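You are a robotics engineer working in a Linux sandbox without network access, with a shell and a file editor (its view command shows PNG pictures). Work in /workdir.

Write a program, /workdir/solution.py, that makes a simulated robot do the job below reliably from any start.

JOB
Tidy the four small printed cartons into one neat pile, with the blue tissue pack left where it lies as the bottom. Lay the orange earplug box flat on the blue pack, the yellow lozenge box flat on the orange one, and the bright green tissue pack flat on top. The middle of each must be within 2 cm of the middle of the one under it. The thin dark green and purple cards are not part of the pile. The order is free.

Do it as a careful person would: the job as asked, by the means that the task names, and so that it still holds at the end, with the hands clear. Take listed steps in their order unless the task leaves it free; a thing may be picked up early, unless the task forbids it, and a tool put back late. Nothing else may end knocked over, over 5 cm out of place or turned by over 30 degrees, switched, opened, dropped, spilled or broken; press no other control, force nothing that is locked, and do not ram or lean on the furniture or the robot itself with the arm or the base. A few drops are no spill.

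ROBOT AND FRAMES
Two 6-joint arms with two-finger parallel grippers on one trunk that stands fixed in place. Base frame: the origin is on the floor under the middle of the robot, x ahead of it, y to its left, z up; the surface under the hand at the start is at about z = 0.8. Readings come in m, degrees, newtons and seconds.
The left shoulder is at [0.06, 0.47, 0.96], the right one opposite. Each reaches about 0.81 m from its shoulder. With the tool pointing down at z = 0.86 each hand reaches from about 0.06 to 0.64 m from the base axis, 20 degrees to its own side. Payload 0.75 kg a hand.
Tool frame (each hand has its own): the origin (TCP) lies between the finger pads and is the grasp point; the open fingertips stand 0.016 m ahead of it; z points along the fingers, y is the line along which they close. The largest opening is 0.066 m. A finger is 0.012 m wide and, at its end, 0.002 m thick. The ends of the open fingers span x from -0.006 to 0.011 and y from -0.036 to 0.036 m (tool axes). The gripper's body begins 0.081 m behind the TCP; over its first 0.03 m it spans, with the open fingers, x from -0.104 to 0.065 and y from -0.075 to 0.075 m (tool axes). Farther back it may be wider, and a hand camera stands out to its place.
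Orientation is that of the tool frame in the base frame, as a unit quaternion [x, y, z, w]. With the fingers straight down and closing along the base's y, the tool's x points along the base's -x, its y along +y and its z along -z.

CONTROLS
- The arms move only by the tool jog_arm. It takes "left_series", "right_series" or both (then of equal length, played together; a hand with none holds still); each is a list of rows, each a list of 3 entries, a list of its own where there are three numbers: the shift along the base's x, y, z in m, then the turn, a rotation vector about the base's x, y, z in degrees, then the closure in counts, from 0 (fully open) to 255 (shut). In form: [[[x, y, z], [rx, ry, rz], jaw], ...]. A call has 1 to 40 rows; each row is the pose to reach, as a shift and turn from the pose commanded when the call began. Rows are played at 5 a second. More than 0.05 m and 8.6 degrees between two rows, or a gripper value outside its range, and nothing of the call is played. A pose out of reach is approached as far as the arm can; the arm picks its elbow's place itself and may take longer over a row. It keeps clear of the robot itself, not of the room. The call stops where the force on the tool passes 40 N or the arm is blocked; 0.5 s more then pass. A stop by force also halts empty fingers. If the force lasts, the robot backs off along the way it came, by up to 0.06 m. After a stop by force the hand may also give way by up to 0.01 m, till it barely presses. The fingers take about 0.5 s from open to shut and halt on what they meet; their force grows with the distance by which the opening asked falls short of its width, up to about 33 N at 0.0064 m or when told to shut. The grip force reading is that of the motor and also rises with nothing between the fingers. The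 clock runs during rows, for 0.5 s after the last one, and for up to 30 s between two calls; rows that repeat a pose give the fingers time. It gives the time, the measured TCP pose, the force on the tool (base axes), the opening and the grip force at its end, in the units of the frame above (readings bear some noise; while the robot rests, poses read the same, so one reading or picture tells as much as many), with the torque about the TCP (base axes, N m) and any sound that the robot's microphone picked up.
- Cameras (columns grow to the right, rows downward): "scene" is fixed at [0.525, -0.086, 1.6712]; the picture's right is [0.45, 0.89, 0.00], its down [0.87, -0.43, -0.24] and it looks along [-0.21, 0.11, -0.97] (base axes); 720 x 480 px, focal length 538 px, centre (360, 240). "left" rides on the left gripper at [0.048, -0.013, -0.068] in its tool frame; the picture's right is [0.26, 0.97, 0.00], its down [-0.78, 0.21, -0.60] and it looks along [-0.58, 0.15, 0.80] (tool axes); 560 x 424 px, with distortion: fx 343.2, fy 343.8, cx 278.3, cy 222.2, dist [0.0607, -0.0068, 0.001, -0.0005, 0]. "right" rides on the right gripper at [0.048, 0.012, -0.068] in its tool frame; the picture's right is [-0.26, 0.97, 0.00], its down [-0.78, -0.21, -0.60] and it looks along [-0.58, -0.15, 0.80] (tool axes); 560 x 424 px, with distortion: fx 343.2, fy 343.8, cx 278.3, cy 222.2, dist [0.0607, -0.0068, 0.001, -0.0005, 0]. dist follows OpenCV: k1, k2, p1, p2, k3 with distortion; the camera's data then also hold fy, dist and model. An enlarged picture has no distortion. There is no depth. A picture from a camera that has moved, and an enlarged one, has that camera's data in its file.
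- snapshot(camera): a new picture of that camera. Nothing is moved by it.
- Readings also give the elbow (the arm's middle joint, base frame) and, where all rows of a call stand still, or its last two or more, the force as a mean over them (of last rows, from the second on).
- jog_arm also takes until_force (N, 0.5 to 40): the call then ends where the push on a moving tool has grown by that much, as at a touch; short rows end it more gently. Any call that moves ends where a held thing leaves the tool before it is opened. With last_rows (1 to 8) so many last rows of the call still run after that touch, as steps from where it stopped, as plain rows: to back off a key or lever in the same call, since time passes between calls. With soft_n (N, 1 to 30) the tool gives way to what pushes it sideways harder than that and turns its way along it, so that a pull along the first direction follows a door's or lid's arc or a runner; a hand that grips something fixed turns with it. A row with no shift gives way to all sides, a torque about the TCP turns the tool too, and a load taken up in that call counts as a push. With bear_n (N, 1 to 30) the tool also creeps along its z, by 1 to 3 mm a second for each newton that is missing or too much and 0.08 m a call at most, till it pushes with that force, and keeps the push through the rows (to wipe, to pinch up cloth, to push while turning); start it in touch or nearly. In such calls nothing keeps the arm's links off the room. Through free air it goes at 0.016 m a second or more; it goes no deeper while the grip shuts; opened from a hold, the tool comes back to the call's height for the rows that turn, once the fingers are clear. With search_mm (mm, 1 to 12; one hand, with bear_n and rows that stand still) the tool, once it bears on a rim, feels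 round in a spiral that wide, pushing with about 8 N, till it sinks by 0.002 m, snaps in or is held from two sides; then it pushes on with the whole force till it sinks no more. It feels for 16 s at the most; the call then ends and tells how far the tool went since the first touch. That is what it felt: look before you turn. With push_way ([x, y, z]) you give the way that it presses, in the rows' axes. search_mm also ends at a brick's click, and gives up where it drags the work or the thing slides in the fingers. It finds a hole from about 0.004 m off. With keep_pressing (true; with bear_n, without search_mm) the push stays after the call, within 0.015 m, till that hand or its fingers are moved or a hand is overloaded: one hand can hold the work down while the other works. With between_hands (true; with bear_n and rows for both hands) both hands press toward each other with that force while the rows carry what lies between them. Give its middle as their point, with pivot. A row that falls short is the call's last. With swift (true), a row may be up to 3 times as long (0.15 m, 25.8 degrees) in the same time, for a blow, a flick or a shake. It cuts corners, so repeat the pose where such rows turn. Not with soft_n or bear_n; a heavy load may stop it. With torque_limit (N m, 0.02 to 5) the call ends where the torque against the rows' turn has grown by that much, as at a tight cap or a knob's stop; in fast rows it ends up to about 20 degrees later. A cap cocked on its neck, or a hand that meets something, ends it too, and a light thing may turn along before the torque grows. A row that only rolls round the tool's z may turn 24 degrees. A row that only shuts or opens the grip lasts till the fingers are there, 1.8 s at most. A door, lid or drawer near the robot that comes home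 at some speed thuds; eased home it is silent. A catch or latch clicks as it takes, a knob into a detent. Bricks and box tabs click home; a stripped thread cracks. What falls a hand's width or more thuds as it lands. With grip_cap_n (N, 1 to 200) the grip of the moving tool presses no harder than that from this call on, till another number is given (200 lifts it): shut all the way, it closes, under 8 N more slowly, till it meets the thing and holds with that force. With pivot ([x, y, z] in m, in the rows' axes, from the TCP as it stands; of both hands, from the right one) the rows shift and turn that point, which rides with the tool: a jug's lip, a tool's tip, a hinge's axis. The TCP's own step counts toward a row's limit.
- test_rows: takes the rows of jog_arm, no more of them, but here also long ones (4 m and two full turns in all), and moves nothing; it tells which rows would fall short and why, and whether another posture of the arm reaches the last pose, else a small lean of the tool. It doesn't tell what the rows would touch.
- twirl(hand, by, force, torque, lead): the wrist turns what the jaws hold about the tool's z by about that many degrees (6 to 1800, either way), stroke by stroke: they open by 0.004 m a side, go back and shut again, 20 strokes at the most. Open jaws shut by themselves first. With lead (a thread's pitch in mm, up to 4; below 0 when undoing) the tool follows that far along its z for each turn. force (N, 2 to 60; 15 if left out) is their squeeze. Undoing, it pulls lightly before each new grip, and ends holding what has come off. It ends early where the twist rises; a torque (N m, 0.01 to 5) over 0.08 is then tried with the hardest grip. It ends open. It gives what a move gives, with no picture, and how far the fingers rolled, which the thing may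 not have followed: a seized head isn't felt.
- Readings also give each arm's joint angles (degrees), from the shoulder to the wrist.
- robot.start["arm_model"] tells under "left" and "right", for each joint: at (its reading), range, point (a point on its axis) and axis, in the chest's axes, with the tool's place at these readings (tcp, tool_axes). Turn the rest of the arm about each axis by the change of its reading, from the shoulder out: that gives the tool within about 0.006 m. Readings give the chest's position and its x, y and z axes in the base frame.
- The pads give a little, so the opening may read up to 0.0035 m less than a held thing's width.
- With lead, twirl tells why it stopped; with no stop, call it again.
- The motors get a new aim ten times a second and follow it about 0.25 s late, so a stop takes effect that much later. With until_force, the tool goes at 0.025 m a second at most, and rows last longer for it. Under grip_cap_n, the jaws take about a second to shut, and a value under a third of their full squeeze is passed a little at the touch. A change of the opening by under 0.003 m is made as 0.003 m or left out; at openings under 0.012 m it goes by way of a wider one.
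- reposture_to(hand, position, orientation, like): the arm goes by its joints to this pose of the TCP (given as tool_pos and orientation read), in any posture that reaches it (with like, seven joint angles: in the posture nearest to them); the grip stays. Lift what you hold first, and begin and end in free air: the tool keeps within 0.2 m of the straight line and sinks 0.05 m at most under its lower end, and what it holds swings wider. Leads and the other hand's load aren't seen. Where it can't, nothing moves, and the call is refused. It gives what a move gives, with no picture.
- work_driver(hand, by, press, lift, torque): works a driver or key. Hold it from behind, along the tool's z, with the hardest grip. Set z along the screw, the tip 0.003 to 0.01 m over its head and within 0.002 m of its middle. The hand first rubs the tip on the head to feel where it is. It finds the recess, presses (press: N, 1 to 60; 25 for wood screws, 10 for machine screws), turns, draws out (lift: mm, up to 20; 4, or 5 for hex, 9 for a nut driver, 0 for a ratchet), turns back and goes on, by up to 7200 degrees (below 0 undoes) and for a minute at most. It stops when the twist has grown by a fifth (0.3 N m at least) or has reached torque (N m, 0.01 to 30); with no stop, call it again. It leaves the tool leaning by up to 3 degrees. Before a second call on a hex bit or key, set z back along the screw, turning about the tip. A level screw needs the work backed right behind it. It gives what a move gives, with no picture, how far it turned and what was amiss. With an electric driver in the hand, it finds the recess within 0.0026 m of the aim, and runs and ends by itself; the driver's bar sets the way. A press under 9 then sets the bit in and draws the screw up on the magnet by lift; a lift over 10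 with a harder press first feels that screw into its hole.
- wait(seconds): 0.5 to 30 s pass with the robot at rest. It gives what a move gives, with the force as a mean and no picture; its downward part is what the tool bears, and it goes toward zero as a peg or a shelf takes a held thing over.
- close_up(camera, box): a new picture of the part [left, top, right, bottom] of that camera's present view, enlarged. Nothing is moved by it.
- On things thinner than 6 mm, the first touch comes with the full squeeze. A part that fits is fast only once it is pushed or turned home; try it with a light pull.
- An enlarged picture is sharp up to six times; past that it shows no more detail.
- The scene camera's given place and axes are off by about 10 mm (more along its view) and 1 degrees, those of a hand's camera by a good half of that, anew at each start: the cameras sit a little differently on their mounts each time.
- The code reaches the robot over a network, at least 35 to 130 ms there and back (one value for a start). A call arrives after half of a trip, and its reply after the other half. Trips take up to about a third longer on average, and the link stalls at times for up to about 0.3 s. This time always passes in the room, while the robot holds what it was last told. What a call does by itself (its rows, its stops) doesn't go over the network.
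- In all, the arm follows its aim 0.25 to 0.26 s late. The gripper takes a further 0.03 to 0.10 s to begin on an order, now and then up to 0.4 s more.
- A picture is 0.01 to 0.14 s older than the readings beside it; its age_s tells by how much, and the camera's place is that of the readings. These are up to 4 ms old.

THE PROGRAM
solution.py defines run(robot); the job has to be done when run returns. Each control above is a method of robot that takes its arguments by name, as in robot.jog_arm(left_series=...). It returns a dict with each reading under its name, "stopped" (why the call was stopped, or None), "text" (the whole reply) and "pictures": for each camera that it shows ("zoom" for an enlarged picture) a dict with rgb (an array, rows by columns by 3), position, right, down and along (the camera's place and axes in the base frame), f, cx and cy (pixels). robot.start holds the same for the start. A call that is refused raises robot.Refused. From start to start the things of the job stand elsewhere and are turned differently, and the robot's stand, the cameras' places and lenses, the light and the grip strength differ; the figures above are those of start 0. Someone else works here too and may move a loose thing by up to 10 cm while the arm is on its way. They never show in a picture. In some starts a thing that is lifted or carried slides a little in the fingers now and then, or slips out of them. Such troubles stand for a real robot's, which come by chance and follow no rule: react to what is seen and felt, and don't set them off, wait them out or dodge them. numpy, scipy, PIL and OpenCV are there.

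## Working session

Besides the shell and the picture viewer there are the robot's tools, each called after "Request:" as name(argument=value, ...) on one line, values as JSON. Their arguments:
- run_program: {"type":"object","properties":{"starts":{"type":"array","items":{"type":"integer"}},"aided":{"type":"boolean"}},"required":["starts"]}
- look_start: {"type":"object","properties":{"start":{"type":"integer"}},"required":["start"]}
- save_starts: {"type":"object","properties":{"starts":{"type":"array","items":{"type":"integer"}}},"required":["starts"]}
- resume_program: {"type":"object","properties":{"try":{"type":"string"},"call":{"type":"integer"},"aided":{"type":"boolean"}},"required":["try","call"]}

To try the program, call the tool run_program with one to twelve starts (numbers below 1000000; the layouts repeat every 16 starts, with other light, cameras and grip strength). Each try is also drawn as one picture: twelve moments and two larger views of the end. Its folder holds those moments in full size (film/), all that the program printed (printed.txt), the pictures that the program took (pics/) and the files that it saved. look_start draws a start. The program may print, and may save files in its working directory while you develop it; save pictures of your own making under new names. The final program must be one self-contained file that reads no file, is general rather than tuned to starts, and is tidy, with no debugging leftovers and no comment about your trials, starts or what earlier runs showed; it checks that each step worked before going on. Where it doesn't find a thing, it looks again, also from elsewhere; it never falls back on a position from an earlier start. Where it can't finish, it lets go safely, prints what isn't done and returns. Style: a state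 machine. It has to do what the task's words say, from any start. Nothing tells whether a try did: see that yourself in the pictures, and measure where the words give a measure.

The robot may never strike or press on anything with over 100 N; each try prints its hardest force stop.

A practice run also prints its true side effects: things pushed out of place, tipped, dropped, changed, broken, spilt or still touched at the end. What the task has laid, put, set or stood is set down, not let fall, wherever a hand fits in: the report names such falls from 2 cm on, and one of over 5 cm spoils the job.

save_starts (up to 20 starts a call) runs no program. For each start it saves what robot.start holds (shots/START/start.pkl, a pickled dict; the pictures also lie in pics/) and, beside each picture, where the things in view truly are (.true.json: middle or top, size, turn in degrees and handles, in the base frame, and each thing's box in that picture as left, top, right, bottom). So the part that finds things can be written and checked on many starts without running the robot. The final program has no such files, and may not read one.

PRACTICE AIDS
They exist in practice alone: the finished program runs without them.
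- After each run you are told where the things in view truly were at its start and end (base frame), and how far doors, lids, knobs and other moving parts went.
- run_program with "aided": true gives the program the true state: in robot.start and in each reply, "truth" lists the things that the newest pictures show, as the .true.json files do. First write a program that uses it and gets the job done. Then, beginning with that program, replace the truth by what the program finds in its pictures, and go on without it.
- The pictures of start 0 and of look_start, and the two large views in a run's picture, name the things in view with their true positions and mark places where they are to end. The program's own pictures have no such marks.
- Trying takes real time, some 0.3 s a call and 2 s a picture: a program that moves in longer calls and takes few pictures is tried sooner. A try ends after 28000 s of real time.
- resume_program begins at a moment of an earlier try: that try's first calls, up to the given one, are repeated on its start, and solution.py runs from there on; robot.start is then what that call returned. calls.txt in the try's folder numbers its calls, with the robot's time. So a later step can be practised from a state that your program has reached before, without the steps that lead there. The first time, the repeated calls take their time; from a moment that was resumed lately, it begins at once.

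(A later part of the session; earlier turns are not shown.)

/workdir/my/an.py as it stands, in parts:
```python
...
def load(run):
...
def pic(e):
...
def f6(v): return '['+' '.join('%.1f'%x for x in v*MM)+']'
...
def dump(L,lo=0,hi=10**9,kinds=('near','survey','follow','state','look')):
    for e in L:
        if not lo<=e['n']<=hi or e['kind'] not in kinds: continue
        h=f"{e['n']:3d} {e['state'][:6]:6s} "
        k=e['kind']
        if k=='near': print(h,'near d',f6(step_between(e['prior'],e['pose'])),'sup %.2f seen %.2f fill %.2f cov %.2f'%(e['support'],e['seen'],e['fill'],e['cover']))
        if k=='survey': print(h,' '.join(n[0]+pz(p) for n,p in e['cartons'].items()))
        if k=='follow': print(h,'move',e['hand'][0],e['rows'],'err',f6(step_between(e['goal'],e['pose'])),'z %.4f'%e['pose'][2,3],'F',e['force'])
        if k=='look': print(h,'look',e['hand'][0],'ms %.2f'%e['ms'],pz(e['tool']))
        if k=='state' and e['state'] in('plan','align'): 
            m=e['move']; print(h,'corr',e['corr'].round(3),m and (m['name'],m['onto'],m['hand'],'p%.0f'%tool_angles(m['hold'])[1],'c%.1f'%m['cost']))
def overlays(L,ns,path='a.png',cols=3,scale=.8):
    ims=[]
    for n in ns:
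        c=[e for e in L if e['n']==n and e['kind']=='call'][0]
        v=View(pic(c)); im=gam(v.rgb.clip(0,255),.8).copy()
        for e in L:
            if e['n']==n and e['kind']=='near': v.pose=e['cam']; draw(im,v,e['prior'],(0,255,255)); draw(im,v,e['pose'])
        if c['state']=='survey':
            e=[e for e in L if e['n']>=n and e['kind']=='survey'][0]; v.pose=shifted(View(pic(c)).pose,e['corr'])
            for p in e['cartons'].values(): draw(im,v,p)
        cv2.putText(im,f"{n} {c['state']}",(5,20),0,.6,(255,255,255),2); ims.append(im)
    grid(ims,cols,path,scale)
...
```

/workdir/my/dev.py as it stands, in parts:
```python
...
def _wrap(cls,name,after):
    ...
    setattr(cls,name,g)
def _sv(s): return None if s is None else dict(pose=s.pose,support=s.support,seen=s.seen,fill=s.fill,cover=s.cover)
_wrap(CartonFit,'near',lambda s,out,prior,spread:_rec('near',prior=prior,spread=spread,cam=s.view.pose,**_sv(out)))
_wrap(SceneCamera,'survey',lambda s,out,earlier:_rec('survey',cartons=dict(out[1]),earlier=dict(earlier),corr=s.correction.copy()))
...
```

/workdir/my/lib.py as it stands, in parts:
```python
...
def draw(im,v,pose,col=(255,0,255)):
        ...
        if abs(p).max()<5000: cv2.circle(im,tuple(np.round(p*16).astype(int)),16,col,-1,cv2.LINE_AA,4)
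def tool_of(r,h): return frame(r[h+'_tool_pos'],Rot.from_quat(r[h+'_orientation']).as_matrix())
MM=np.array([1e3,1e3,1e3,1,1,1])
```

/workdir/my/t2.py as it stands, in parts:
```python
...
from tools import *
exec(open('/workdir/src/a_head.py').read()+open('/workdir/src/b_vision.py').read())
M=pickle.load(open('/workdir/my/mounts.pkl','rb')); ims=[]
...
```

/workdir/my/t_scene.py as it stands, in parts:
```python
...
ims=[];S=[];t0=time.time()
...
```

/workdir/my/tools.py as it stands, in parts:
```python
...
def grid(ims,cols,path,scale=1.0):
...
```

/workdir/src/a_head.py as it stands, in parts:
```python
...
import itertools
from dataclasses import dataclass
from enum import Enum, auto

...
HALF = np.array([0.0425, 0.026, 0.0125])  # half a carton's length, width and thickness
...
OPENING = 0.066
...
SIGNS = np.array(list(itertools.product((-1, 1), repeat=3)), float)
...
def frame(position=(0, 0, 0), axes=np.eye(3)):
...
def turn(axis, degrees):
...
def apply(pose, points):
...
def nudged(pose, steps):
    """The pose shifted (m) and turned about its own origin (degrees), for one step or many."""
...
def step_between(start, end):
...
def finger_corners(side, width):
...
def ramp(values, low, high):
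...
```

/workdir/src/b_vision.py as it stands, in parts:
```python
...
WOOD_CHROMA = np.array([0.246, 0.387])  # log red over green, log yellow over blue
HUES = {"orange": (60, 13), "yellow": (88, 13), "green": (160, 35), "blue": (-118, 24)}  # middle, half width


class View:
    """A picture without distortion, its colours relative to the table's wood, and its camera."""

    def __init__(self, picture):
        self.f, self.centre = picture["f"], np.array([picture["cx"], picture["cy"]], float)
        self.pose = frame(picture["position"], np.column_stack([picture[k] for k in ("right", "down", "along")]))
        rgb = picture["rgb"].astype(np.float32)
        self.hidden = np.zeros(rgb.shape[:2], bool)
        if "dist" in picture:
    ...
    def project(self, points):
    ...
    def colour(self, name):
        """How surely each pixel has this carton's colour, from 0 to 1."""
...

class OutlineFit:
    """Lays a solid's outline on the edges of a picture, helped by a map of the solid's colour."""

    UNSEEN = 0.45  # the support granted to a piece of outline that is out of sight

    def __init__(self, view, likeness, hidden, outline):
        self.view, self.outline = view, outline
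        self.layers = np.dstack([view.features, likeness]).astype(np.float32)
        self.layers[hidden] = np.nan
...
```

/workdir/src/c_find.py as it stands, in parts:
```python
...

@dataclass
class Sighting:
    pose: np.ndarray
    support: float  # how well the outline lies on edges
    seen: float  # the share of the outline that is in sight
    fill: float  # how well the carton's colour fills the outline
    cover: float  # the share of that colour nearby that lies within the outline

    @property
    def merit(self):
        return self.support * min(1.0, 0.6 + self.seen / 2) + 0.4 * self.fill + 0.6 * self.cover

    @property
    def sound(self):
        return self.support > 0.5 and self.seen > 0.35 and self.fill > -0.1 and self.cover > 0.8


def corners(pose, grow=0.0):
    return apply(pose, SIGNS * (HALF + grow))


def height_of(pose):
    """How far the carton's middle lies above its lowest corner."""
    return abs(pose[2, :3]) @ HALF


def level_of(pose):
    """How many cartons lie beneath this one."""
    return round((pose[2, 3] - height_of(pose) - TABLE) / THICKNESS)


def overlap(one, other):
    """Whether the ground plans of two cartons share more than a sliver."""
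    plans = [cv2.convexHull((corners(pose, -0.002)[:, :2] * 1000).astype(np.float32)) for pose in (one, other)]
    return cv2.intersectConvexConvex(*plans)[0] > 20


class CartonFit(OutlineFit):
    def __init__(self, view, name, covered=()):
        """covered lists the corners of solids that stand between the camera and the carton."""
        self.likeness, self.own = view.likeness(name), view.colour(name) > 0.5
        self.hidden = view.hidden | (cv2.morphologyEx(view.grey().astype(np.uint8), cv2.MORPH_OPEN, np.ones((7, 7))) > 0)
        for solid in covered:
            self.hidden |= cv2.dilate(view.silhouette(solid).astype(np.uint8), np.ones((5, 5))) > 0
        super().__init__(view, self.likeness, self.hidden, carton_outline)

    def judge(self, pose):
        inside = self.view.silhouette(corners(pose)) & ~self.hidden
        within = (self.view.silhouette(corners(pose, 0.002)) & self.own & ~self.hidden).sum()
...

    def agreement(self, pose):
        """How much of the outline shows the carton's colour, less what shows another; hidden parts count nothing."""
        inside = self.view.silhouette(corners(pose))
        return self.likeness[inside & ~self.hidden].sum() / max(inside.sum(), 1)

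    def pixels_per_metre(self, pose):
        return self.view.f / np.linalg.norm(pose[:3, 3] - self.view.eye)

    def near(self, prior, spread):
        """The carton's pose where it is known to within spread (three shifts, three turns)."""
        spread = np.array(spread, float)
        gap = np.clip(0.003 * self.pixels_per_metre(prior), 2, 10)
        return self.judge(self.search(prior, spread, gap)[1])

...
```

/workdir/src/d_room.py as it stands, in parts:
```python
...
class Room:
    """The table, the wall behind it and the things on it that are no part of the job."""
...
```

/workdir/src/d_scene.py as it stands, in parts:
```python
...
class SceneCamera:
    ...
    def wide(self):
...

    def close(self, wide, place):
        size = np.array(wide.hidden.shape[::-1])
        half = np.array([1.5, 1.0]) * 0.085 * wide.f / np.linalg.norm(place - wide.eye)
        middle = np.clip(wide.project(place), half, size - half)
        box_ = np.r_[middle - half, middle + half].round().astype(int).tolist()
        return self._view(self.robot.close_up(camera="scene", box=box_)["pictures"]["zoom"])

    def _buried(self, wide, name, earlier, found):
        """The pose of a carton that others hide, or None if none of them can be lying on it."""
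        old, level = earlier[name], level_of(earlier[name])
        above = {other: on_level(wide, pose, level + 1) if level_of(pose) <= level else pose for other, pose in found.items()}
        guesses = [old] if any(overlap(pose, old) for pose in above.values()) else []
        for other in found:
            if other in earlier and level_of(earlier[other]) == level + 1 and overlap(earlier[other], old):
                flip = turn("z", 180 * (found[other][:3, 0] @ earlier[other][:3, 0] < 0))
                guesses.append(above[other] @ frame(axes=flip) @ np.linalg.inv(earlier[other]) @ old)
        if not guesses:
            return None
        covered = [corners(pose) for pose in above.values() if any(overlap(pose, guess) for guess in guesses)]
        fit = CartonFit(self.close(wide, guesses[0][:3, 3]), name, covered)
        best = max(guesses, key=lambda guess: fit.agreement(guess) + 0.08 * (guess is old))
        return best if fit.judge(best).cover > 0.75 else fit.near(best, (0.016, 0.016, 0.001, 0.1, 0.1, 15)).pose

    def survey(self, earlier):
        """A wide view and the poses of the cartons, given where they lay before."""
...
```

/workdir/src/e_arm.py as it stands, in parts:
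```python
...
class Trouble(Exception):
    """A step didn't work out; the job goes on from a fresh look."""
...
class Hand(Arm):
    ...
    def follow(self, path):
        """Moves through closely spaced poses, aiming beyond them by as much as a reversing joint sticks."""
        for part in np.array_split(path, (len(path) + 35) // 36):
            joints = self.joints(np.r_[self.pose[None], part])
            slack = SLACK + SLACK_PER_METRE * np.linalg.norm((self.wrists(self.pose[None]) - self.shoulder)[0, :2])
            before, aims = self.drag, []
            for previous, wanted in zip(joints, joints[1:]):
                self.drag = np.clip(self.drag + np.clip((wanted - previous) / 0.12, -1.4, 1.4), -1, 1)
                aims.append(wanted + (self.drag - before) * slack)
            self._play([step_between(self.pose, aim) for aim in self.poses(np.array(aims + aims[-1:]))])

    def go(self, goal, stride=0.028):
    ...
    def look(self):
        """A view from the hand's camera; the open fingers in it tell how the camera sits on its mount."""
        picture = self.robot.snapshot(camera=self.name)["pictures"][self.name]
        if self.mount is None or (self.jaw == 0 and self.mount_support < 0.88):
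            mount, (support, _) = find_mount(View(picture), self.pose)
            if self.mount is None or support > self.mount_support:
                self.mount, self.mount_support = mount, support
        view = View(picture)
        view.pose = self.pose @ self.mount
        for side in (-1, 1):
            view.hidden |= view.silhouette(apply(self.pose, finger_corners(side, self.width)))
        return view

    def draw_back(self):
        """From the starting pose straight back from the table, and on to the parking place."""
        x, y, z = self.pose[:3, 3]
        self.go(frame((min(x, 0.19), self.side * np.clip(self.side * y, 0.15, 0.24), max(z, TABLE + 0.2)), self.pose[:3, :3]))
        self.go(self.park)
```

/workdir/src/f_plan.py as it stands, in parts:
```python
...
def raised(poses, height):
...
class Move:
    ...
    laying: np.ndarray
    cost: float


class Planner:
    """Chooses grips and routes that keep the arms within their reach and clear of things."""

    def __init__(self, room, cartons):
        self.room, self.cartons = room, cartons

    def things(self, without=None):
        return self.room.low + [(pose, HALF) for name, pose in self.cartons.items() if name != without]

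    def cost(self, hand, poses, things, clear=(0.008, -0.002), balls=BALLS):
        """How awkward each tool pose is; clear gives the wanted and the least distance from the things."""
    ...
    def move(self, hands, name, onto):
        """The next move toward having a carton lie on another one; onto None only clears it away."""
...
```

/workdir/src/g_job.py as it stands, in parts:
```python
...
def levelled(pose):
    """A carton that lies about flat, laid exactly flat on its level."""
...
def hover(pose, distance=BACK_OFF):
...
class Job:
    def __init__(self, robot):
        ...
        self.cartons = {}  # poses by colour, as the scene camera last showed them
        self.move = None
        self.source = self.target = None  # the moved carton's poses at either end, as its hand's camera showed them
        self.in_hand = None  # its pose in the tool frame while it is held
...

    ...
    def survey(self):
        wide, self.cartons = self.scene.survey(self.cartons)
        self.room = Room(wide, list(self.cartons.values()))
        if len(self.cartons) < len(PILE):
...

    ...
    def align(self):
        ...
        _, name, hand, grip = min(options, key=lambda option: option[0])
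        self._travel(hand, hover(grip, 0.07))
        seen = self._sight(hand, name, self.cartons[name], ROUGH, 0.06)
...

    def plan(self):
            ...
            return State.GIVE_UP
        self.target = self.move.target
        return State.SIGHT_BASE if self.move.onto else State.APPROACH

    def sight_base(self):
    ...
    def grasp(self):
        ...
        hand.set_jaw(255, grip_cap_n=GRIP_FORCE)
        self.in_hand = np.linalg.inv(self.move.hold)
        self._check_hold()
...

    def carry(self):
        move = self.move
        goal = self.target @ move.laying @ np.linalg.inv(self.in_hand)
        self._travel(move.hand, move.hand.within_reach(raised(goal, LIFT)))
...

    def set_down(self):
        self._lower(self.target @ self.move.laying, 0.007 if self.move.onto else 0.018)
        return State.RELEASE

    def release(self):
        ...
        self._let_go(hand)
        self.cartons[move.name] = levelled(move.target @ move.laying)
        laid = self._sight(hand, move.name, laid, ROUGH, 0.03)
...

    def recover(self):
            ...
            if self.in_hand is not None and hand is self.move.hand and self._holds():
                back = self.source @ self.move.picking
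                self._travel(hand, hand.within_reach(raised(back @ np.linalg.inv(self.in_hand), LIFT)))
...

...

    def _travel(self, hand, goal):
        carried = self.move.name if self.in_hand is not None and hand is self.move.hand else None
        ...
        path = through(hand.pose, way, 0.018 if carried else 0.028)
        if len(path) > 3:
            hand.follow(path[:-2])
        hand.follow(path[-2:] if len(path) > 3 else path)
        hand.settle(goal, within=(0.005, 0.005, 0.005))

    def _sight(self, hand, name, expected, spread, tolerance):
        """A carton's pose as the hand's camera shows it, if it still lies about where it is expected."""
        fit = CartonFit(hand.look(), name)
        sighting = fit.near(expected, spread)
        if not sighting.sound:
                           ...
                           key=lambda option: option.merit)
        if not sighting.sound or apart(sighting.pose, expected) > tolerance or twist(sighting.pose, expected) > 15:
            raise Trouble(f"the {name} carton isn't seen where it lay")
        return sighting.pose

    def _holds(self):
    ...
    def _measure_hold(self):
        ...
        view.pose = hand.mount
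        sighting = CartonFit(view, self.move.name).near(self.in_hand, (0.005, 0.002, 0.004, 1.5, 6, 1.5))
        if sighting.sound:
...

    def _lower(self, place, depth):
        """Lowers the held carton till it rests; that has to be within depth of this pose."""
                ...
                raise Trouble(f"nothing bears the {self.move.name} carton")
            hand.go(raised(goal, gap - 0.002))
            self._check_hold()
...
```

View /workdir/my/b.png

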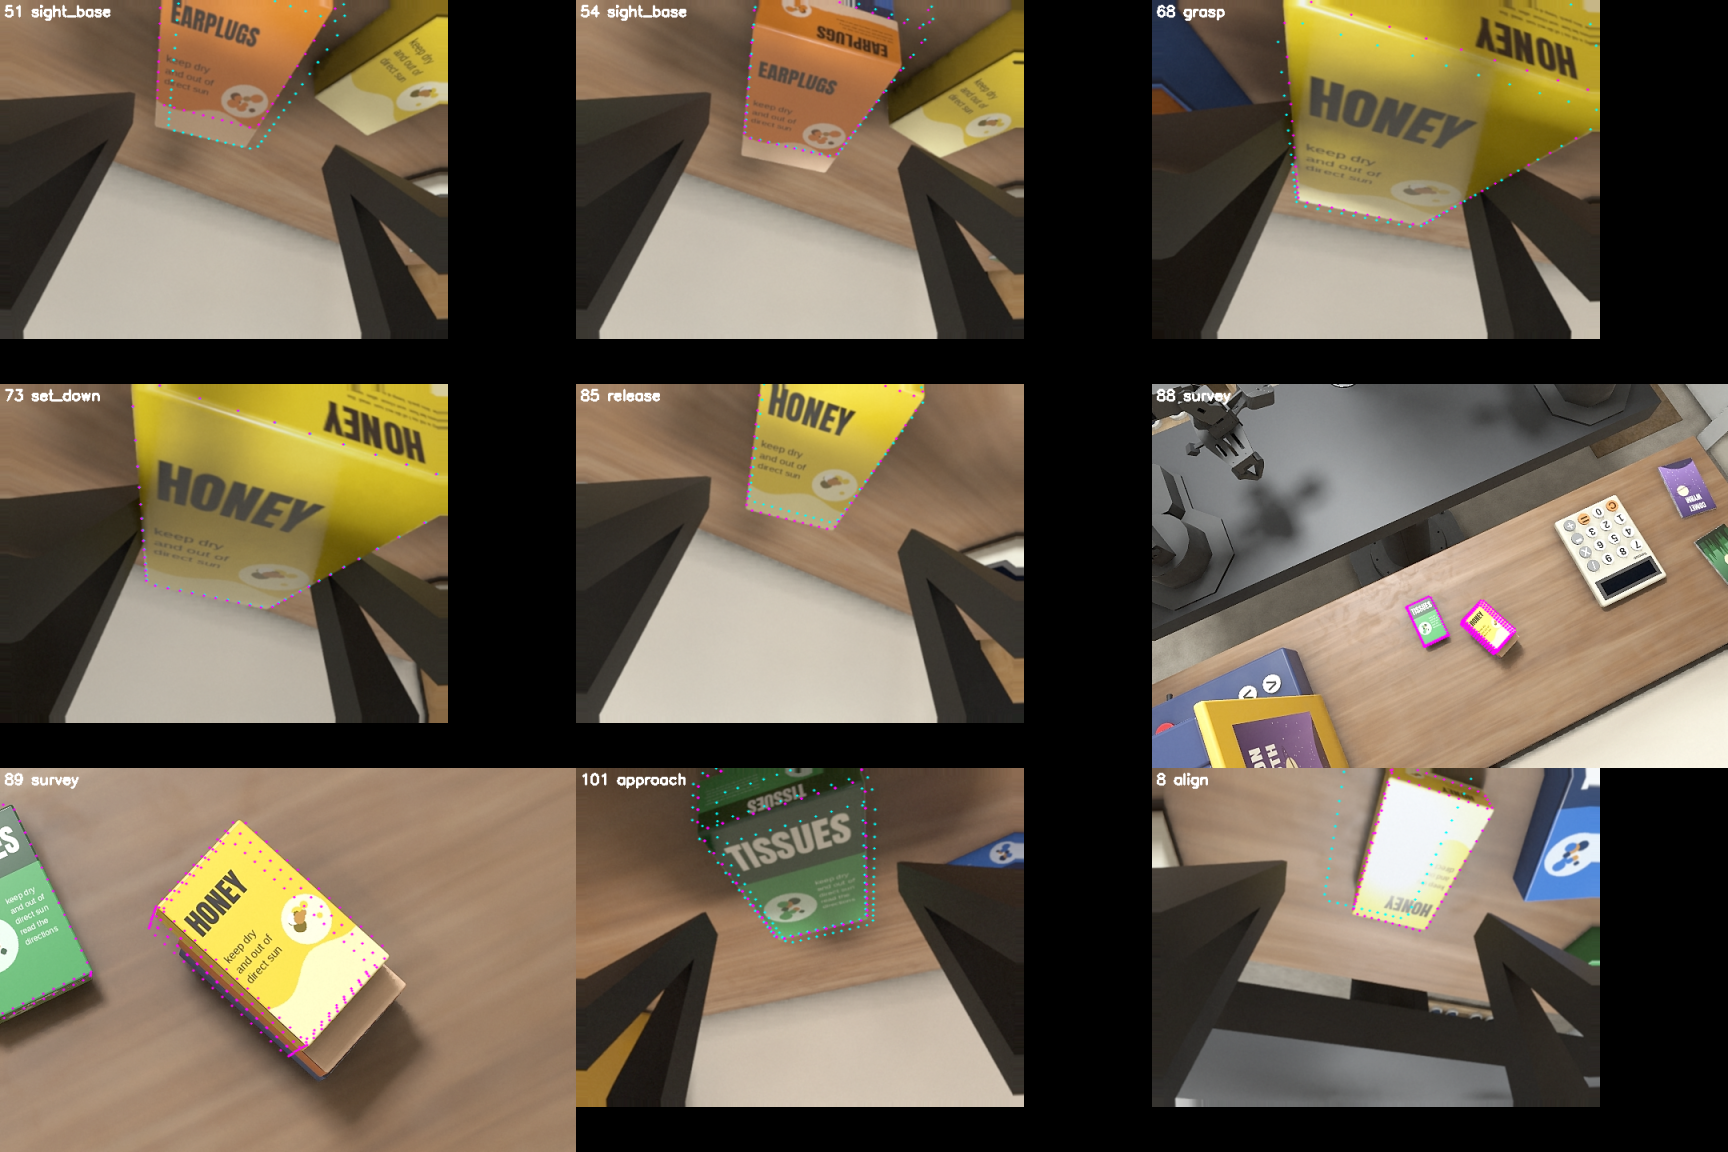

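View /workdir/my/a.png

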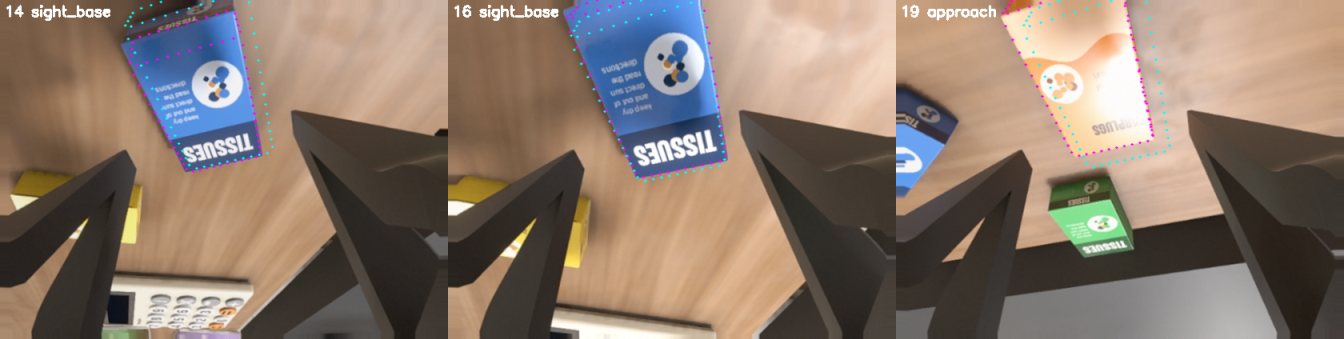

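```bash
cd /workdir; python - <<'E'
p='/workdir/src/b_vision.py'; s=open(p).read()
a=s.index('class OutlineFit:')
s=s[:a]+'''@dataclass
class Outline:
    """Points on a solid's edges, in its own frame."""

    points: np.ndarray  # each with a second point a little farther along the edge
    inward: np.ndarray  # a point on the inner side of each
    rim: np.ndarray  # whether the edge is seen against the background
    change: np.ndarray = None  # for an edge in the print, the way in which the colour changes across it

    def __post_init__(self):
        if self.change is None:
            self.change = np.zeros((len(self.rim), 3))
        self.printed = self.change.any(1)
        self.weight = np.where(self.rim, 1.0, 0.5)

    @staticmethod
    def join(parts):
        return Outline(*(np.concatenate([getattr(part, field.name) for part in parts]) for field in fields(Outline)))


class OutlineFit:
    """Lays a solid's outline on the edges of a picture, helped by a map of the solid's colour."""

    def __init__(self, view, likeness, hidden):
        self.view = view
        self.layers = np.dstack([view.features, likeness]).astype(np.float32)
        self.layers[hidden] = np.nan

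    def outline(self, pose):
        raise NotImplementedError

    def _read(self, pixels):
        flat = pixels.reshape(len(pixels), -1, 2).astype(np.float32)
        values = cv2.remap(self.layers, flat[..., 0], flat[..., 1], cv2.INTER_LINEAR,
                           borderMode=cv2.BORDER_CONSTANT, borderValue=(np.nan,) * 4)
        return values.reshape(pixels.shape[:-1] + (4,))

    def _support(self, outline, pixels, normals, gap):
        """How much the picture looks like the solid's edges at these pixels; NaN where it can't be seen."""
        change = (self._read(pixels - gap * normals) - self._read(pixels + gap * normals))[..., :3]
        contrast = np.linalg.norm(change, axis=-1)
        tint = (self._read(pixels - (gap + 1) * normals) - self._read(pixels + (gap + 1) * normals))[..., 3]
        return (np.where(outline.printed, (change * outline.change).sum(-1), contrast) / (contrast + FAINT)
                + TINT * outline.rim * tint)

    def _trace(self, outline, poses):
        """The pixels of the outline's points, and its outward normals there."""
        pixels = self.view.project(apply(poses, outline.points[:, 0]))
        along = self.view.project(apply(poses, outline.points[:, 1])) - pixels
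        normals = along[..., ::-1] * (1, -1) / (np.linalg.norm(along, axis=-1, keepdims=True) + 1e-9)
        outward = pixels - self.view.project(apply(poses, outline.inward))
        return pixels, normals * np.sign((normals * outward).sum(-1, keepdims=True))

    def rate(self, pose, steps, gap):
        """The mean support of the outline for each of these nudges of the pose; unseen points get a middling one."""
        outline = self.outline(pose)
        support = self._support(outline, *self._trace(outline, nudged(pose, steps)), gap)
        return np.where(np.isnan(support), np.where(outline.printed, 0.2, 0.45), support) @ outline.weight / outline.weight.sum()

    def refine(self, pose, prior, spread, reach):
        """Draws the outline onto the edges within reach (pixels), holding the pose near the prior."""
        probes = np.diag([1e-4] * 3 + [0.1] * 3)
        for window in np.r_[np.geomspace(reach, 1.5, 7), 1.5, 1.5]:
            outline = self.outline(pose)
            pixels, normals = self._trace(outline, pose)
            offsets = np.linspace(-2.5, 2.5, 21)[:, None] * window
            support = np.mean([self._support(outline, pixels + offsets[..., None] * normals + slide * normals[:, ::-1] * (1, -1),
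                                             normals, max(1.2, 0.3 * window)) for slide in (-2, 0, 2)], axis=0)
            seen = ~np.isnan(support[7:14]).any(0)
            support = np.nan_to_num(support)
            belief = np.exp(12 * support - 0.5 * (offsets / window) ** 2)
            belief /= belief.sum(0)
            found = (belief * offsets).sum(0)
            variance = (belief * (offsets - found) ** 2).sum(0) + 0.3
            weight = seen * ramp((belief * support).sum(0), 0.15, 0.6) / (variance + found ** 2 / 2) * outline.weight
            moved = self.view.project(apply(nudged(pose, probes), outline.points[:, 0])) - pixels
            slopes = (moved * normals).sum(-1).T / probes.diagonal() * spread
            normal = slopes.T @ (slopes * weight[:, None]) + 4 * np.eye(6)
            pull = slopes.T @ (weight * found) + 4 * step_between(pose, prior) / spread
            pose = nudged(pose, np.linalg.solve(normal, pull) * spread)
        return pose

    def quality(self, pose):
        """The mean support of the rim where it is seen, the share of it that is seen, and the print's mean support."""
        outline = self.outline(pose)
        support = self._support(outline, *self._trace(outline, pose), 1.5)
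        rim, printed = (support[part & ~np.isnan(support)] for part in (outline.rim, outline.printed))
        return rim.sum() / max(len(rim), 1), len(rim) / outline.rim.sum(), printed.sum() / max(len(printed), 20)

    def search(self, prior, spread, gap, tries=4):
        """The best fit from many nudges of the prior."""
        random = np.random.default_rng(0)
        steps = np.vstack([np.zeros(6), random.normal(size=(1500, 6)) * spread * (1, 1, 1, 0.6, 0.6, 1)])
        steps = steps[np.argsort(-self.rate(prior, steps, gap))[:40]]
        for scale in (0.35, 0.15):
            steps = np.vstack([steps, np.repeat(steps, 20, axis=0) + random.normal(size=(800, 6)) * spread * scale])
            rating = self.rate(prior, steps, gap * (0.4 + scale)).reshape(-1)
            families = np.c_[rating[:40], rating[40:].reshape(40, 20)]
            best = families.argmax(1)
            pick = np.where(best == 0, np.arange(40), 40 + 20 * np.arange(40) + best - 1)
            steps = steps[pick[np.argsort(-families.max(1))]]
        fits = [self.refine(nudged(prior, step), prior, spread, gap * 0.7) for step in np.r_[steps[:tries], np.zeros((1, 6))]]
        return max(fits, key=lambda fit: self.rate(fit, np.zeros((1, 6)), 1.5)[0]
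                   - 0.003 * ((step_between(prior, fit) / spread) ** 2).sum())


def edge_points(start, end, count):
    """Points along an edge, each with a second one just beyond it."""
    shares = (np.arange(count) + 0.7) / (count + 0.4)
    return start + np.stack([shares, shares + 0.01], axis=1)[..., None] * (end - start)


class FingersFit(OutlineFit):
    """The open fingers, in a view whose camera is given in the tool frame; poses turn about that camera."""

    def __init__(self, view):
        super().__init__(view, 2 * ramp(view.chroma, 0.3, 0.15) * ramp(view.light, 0.1, -0.25) - 1, view.hidden)

    def outline(self, pose):
        points, inward = [], []
        for side in (-1, 1):
            ends = finger_corners(side, OPENING) - self.view.eye
            hull = cv2.convexHull(self.view.project(apply(pose, ends)).astype(np.float32), returnPoints=False)[:, 0]
            for first, second in zip(hull, np.roll(hull, -1)):
                first, second = sorted((first, second))
                if second >= 4 > first:
                    points.append(edge_points(ends[first], ends[first] + 0.6 * (ends[second] - ends[first]), 12))
                elif second < 4 and (second - first) != 2:
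                    points.append(edge_points(ends[first], ends[second], 6))
            inward += [ends.mean(0)] * (sum(map(len, points)) - len(inward))
        return Outline(np.vstack(points), np.array(inward), np.ones(len(inward), bool))


def find_mount(view, tool):
    """The camera's true pose in the tool frame, from where it sees the open fingers, and the fit's support."""
    view.pose = np.linalg.inv(tool) @ view.pose
    fit, nominal = FingersFit(view), frame(view.eye)
    pose = fit.search(nominal, np.array([0.006, 0.005, 0.007, 0.6, 0.6, 0.6]), 10)
    return nominal @ np.linalg.inv(pose) @ view.pose, fit.quality(pose)[0]
'''
s=s.replace('''class View:''','''FAINT, TINT = 0.2, 0.12  # the contrast at which an edge counts half, and the weight of a colour that ends there


class View:''').replace("# middle, half width\n\n\nFAINT","# middle, half width\nFAINT")
open(p,'w').write(s)

p='/workdir/src/a_head.py'; s=open(p).read()
s=s.replace("import dataclass\n","import dataclass, fields\n"); open(p,'w').write(s)

p='/workdir/src/c_find.py'; s=open(p).read()
s=s.replace('''    fill: float''','''    printed: float  # how well the carton's print, where it is known, lies on the picture
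    fill: float''')
s=s.replace("return self.support * min(1.0, 0.6 + self.seen / 2) + 0.4 * self.fill + 0.6 * self.cover","return self.support * min(1.0, 0.6 + self.seen / 2) + self.printed + 0.4 * self.fill + 0.6 * self.cover")
s=s.replace("return self.support > 0.5 and self.seen > 0.35 and self.fill > -0.1 and self.cover > 0.8","return self.seen > 0.3 and self.cover > 0.8 and (self.support > 0.55 and self.fill > -0.1 or self.support > 0.35 and self.printed > 0.25)")
s=s.replace('''class CartonFit(OutlineFit):
    def __init__(self, view, name, covered=()):
        """covered lists the corners of solids that stand between the camera and the carton."""
''','''def read_print(view, pose):
    """The edges in the print on those faces of a carton that the view shows well, as one outline for each."""
    cell, faces = 0.0005, []
    for axis, side in itertools.product(range(3), (-1, 1)):
        normal, (first, second) = side * np.eye(3)[axis], np.delete(np.eye(3), axis, 0)
        sight = apply(np.linalg.inv(pose), view.eye) - normal * HALF
        if sight @ normal < 0.3 * np.linalg.norm(sight):
            continue
        u, v = np.meshgrid(*(np.arange(0.001 - HALF @ way, HALF @ way - 0.001, cell) for way in (first, second)))
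        points = normal * HALF + u[..., None] * first + v[..., None] * second
        pixels = view.project(apply(pose, points)).astype(np.float32)
        face = cv2.remap(np.where(view.hidden[..., None], np.nan, view.features), pixels[..., 0], pixels[..., 1],
                         cv2.INTER_LINEAR, borderMode=cv2.BORDER_CONSTANT, borderValue=(np.nan,) * 3)
        slopes = np.nan_to_num(np.stack(np.gradient(cv2.GaussianBlur(face, (7, 7), 1.4), axis=(1, 0)), axis=2))
        ways, strengths, changes = np.linalg.svd(slopes, full_matrices=False)
        strength = np.pad((strengths[..., 0] - strengths[..., 1])[3:-3, 3:-3], 3)
        peaks = (strength == cv2.dilate(strength, np.ones((7, 7)))) & (strength > 0.012)
        across = ways[peaks][:, :, 0] @ (first, second) * cell
        if peaks.any():
            faces.append((normal, Outline(np.stack([points[peaks], points[peaks] + np.cross(normal, across)], axis=1),
                                          points[peaks] + across, np.zeros(peaks.sum(), bool), changes[peaks][:, 0])))
    return faces


class CartonFit(OutlineFit):
    def __init__(self, view, name, covered=(), faces=()):
        """covered lists the corners of solids that stand before the carton; faces is its print, where known."""
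        self.faces = faces
''')
s=s.replace('''        super().__init__(view, self.likeness, self.hidden, carton_outline)
''','''        super().__init__(view, self.likeness, self.hidden)

    def outline(self, pose):
        eye = (self.view.eye - pose[:3, 3]) @ pose[:3, :3]
        points, rim = [], []
        for axis, count in enumerate((14, 10, 4)):
            for corner in SIGNS[SIGNS[:, axis] < 0]:
                facing = np.delete(corner * eye > HALF, axis).sum()
                if facing:
                    points.append(edge_points(corner * HALF, corner * HALF + 2 * HALF * np.eye(3)[axis], count))
                    rim += [facing == 1] * count
        prints = [face for normal, face in self.faces if (eye - normal * HALF) @ normal > 0.2 * np.linalg.norm(eye)]
        return Outline.join([Outline(np.vstack(points), np.zeros((len(rim), 3)), np.array(rim))] + prints)
''')
s=s.replace("self.judge(self.search(prior, spread, gap)[1])","self.judge(self.search(prior, spread, gap))")
a=s.index('    def agreement'); b=s.index('    def pixels_per_metre')
s=s[:a]+s[b:]
open(p,'w').write(s)

p='/workdir/src/d_scene.py'; s=open(p).read()
s=s.replace('''        best = max(guesses, key=lambda guess: fit.agreement(guess) + 0.08 * (guess is old))
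        return best if fit.judge(best).cover > 0.75 else fit.near(best, (0.016, 0.016, 0.001, 0.1, 0.1, 15)).pose
''','''        sightings = [fit.near(guess, (0.0015, 0.0015, 0.001, 0.1, 0.1, 1)) for guess in guesses]
        best = int(np.argmax([(sighting.support - 0.45) * sighting.seen + 0.3 * sighting.cover + 0.04 * (guess is old)
                              for guess, sighting in zip(guesses, sightings)]))
        if sightings[best].cover > 0.75:
            return guesses[best]
        return fit.near(guesses[best], (0.016, 0.016, 0.001, 0.1, 0.1, 15)).pose
''')
s=s.replace('''    def close(self, wide, place):
        size''','''    def close(self, wide, place):
        """An enlarged view of this place."""
        size''').replace("* 0.085 * wide.f","* 0.07 * wide.f")
s=s.replace('''    def _buried(''','''    def read_print(self, wide, name, pose):
        """The print on a carton that lies in plain view."""
        view = self.close(wide, pose[:3, 3])
        return read_print(view, CartonFit(view, name).near(pose, (0.0015, 0.0015, 0.002, 0.3, 0.3, 1)).pose)

    def _buried(''')
open(p,'w').write(s)

p='/workdir/src/e_arm.py'; s=open(p).read()
s=s.replace("mount, (support, _) = find_mount","mount, support = find_mount")
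s=s.replace('''        for part in np.array_split(path, (len(path) + 35) // 36):''','''        for part in np.array_split(path, (len(path) + 7) // 8):''')
open(p,'w').write(s)

p='/workdir/src/g_job.py'; s=open(p).read()
s=s.replace('''        self.move = None
''','''        self.wide = None  # that view
        self.prints = {}  # the cartons' printed faces, by colour
        self.move = None
''',1)
s=s.replace('''        wide, self.cartons = self.scene.survey(self.cartons)
        self.room = Room(wide,''','''        self.wide, self.cartons = self.scene.survey(self.cartons)
        self.room = Room(self.wide,''')
s=s.replace('''        self._travel(hand, hover(grip, 0.07))''','''        self._read_prints(name)
        self._travel(hand, hover(grip, 0.07))''')
s=s.replace('''        self.target = self.move.target
''','''        self.target = self.move.target
        self._read_prints(name, self.move.onto)
''')
s=s.replace('''    def _travel(self''','''    def _read_prints(self, *names):
        self.prints = {name: self.scene.read_print(self.wide, name, self.cartons[name]) for name in names if name}

    def _travel(self''')
s=s.replace('''        fit = CartonFit(hand.look(), name)
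''','''        fit = CartonFit(hand.look(), name, faces=self.prints[name])
''')
s=s.replace('''            raise Trouble(f"the {name} carton isn't seen where it lay")
''','''            raise Trouble(f"the {name} carton isn't seen where it lay")
        self.prints[name] = self.prints[name][:1] + [face for face in read_print(fit.view, sighting.pose) if face[0][2] == 0]
''')
s=s.replace("CartonFit(view, self.move.name).near","CartonFit(view, self.move.name, faces=self.prints[self.move.name]).near")
# the carton's own frame is kept in the hand; the leeways say which way round it is held
s=s.replace("self.in_hand = np.linalg.inv(self.move.hold)","self.in_hand = np.linalg.inv(self.move.half_turn @ self.move.hold)")
s=s.replace("goal = self.target @ move.laying @ np.linalg.inv(self.in_hand)","goal = self.target @ move.laid @ np.linalg.inv(self.in_hand)")
s=s.replace("self._lower(self.target @ self.move.laying,","self._lower(self.target @ self.move.laid,")
s=s.replace("levelled(move.target @ move.laying)","levelled(move.target @ move.laid)")
s=s.replace("back = self.source @ self.move.picking","back = self.source @ self.move.picking @ self.move.half_turn")
s=s.replace('''        if len(path) > 3:
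            hand.follow(path[:-2])
        hand.follow(path[-2:] if len(path) > 3 else path)
''','''        hand.follow(path)
''')
s=s.replace("hand.go(raised(goal, gap - 0.002))","hand.go(raised(hand.pose, -0.002))")
s=s.replace('''        if not sighting.sound or apart''','''        if sighting.support < 0.45 or apart''')
open(p,'w').write(s)

p='/workdir/src/f_plan.py'; s=open(p).read()
s=s.replace('''    cost: float

''','''    cost: float

    @property
    def half_turn(self):
        """The turn of the carton's own frame, if it is taken the other way round."""
        return frame(axes=turn("z", 180 * (self.picking[0, 0] < 0)))

    @property
    def laid(self):
        """The carton's own frame within the target's."""
        return self.laying @ self.half_turn

''')
open(p,'w').write(s)
p='/workdir/my/dev.py'; s=open(p).read()
s=s.replace("seen=s.seen,","seen=s.seen,printed=s.printed,").replace("cam=s.view.pose,","cam=s.view.pose,name=s._name,faces=[(n,f.points,f.inward,f.rim,f.change) for n,f in s.faces],")
s=s.replace("def _sv(","_wrap(CartonFit,'__init__',lambda s,out,view,name,*a,**k:setattr(s,'_name',name))\ndef _sv(")
open(p,'w').write(s)
p='/workdir/my/an.py'; s=open(p).read()
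s=s.replace("'sup %.2f seen %.2f fill %.2f cov %.2f'%(e['support'],e['seen'],e['fill'],e['cover']))","'sup %.2f seen %.2f prn %.2f fill %.2f cov %.2f'%(e['support'],e['seen'],e.get('printed',0),e['fill'],e['cover']))")
s=s.replace("draw(im,v,e['pose'])\n","draw(im,v,e['pose'],faces=e.get('faces',()))\n",1)
open(p,'w').write(s)
p='/workdir/my/lib.py'; s=open(p).read()
a=s.index('def draw'); b=s.index('def tool_of')
s=s[:a]+'''def draw(im,v,pose,col=(255,0,255),faces=()):
    f=CartonFit.__new__(CartonFit); f.view=v; f.faces=[(n,Outline(*r)) for n,*r in faces]; o=f.outline(pose)
    for p,pr in zip(v.project(apply(pose,o.points[:,0])),o.printed):
        if abs(p).max()<5000: cv2.circle(im,tuple(np.round(p*16).astype(int)),20,(0,255,0) if pr else col,-1,cv2.LINE_AA,4)
'''+s[b:]
open(p,'w').write(s)
E
my/build.sh dev; cd my; cat t_scene.py | head -30; python - <<'E'
from an import *
import time
L=load('008_start6'); ims=[]; F={}
for n,name in ((7,'yellow'),(8,'orange'),(9,'blue')):
    c=[e for e in L if e['n']==n and e['kind']=='call'][0]; v=View(pic(c)); f=[e for e in L if e['n']==n and e['kind']=='find'][0]
    t=time.time(); F[name]=faces=read_print(v,f['s']['pose']); print(time.time()-t,[(n,len(o.rim)) for n,o in faces],CartonFit(v,name,faces=faces).judge(f['s']['pose']).printed)
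    im=v.rgb.astype(np.uint8).copy(); draw(im,v,f['s']['pose'],faces=[(n,f.points,f.inward,f.rim,f.change) for n,f in faces]); ims.append(im[60:420,150:570])
for n,name in ((23,'blue'),(31,'orange'),(37,'orange'),(39,'orange')):
    c=[e for e in L if e['n']==n and e['kind']=='call'][0]; v=View(pic(c)); e=[e for e in L if e['n']==n and e['kind']=='near'][0]; v.pose=e['cam']
    t=time.time(); s=CartonFit(v,name,faces=F[name]).near(e['prior'],e['spread']); print(n,f6(step_between(e['prior'],s.pose)),np.round([s.support,s.seen,s.printed,s.fill,s.cover],2),time.time()-t)
    im=v.rgb.astype(np.uint8).copy(); draw(im,v,s.pose,faces=[(n,f.points,f.inward,f.rim,f.change) for n,f in F[name]]); ims.append(im[:360,:420])
grid(ims,4,'a.png')
E
```

```text
1284 solution.py
from lib import *
import time
ims=[];S=[];t0=time.time()
for i in range(56):
    s=start(i); v=View(s['pictures']['scene']); T=tposes(truth(i)); errs={}
    for name in T:
        fit=CartonFit(v,name)
        ps=[p for p in fit.patches(.82) if .2<p[0]<.7 and abs(p[1])<.33][:3]
        c=[fit.resting(p,TABLE,RESTS[0]) for p in ps]
        if not c: print(i,name,'none'); continue
        b=max(c,key=lambda s:s.merit); errs[name]=((b.pose[:2,3]-T[name][:2,3])*1000,(heading(b.pose)-heading(T[name])+90)%180-90,b)
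    med=np.median([e[0] for e in errs.values()],0)
    for name,(e,y,b) in errs.items():
        bad=np.linalg.norm(e-med)>9 or abs(y)>4
        S.append([b.support,b.seen,b.fill,b.cover,np.linalg.norm(e-med),abs(y),*abs(med)])
        if bad or not b.sound:
            print(i,name,np.round(e-med,1),round(y,1),np.round([b.support,b.seen,b.fill,b.cover],2),b.sound)
            im=v.rgb.astype(np.uint8); u=v.project(T[name][:3,3]).astype(int); im=cv2.resize(cv2.getRectSubPix(im,(101,101),tuple(map(float,u))),None,fx=2.5,fy=2.5)
            v2=View(s['pictures']['scene']); v2.centre=(v.centre-u+50.5)*2.5-.5; v2.f*=2.5; draw(im,v2,b.pose); ims.append(im)
print(np.percentile(S,[2,10,50,90,98],axis=0),(time.time()-t0)/56)
grid(ims[:24],6,'/workdir/my/a.png')
0.02808833122253418 [(array([0., 0., 1.]), 87)] 0.6043151776030474
0.02782917022705078 [(array([0., 0., 1.]), 77)] 0.6236259408831868
0.027434349060058594 [(array([0., 0., 1.]), 97)] 0.7384524327304822
23 [-5.6 -3.9 -6.2 1.1 -0.3 0.1] [0.98 0.68 0.65 0.23 1.  ] 0.2377622127532959
31 [-3.0 -0.8 -4.3 1.4 -0.2 0.2] [0.8  0.73 0.5  0.63 1.  ] 0.18744254112243652
37 [-0.4 -0.2 0.7 0.2 0.4 -0.1] [0.65 0.96 0.4  0.35 1.  ] 0.1846332550048828
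39 [-0.3 -0.2 0.4 -0.1 0.3 -0.2] [0.54 1.   0.24 0.51 0.84] 0.18683886528015137
```

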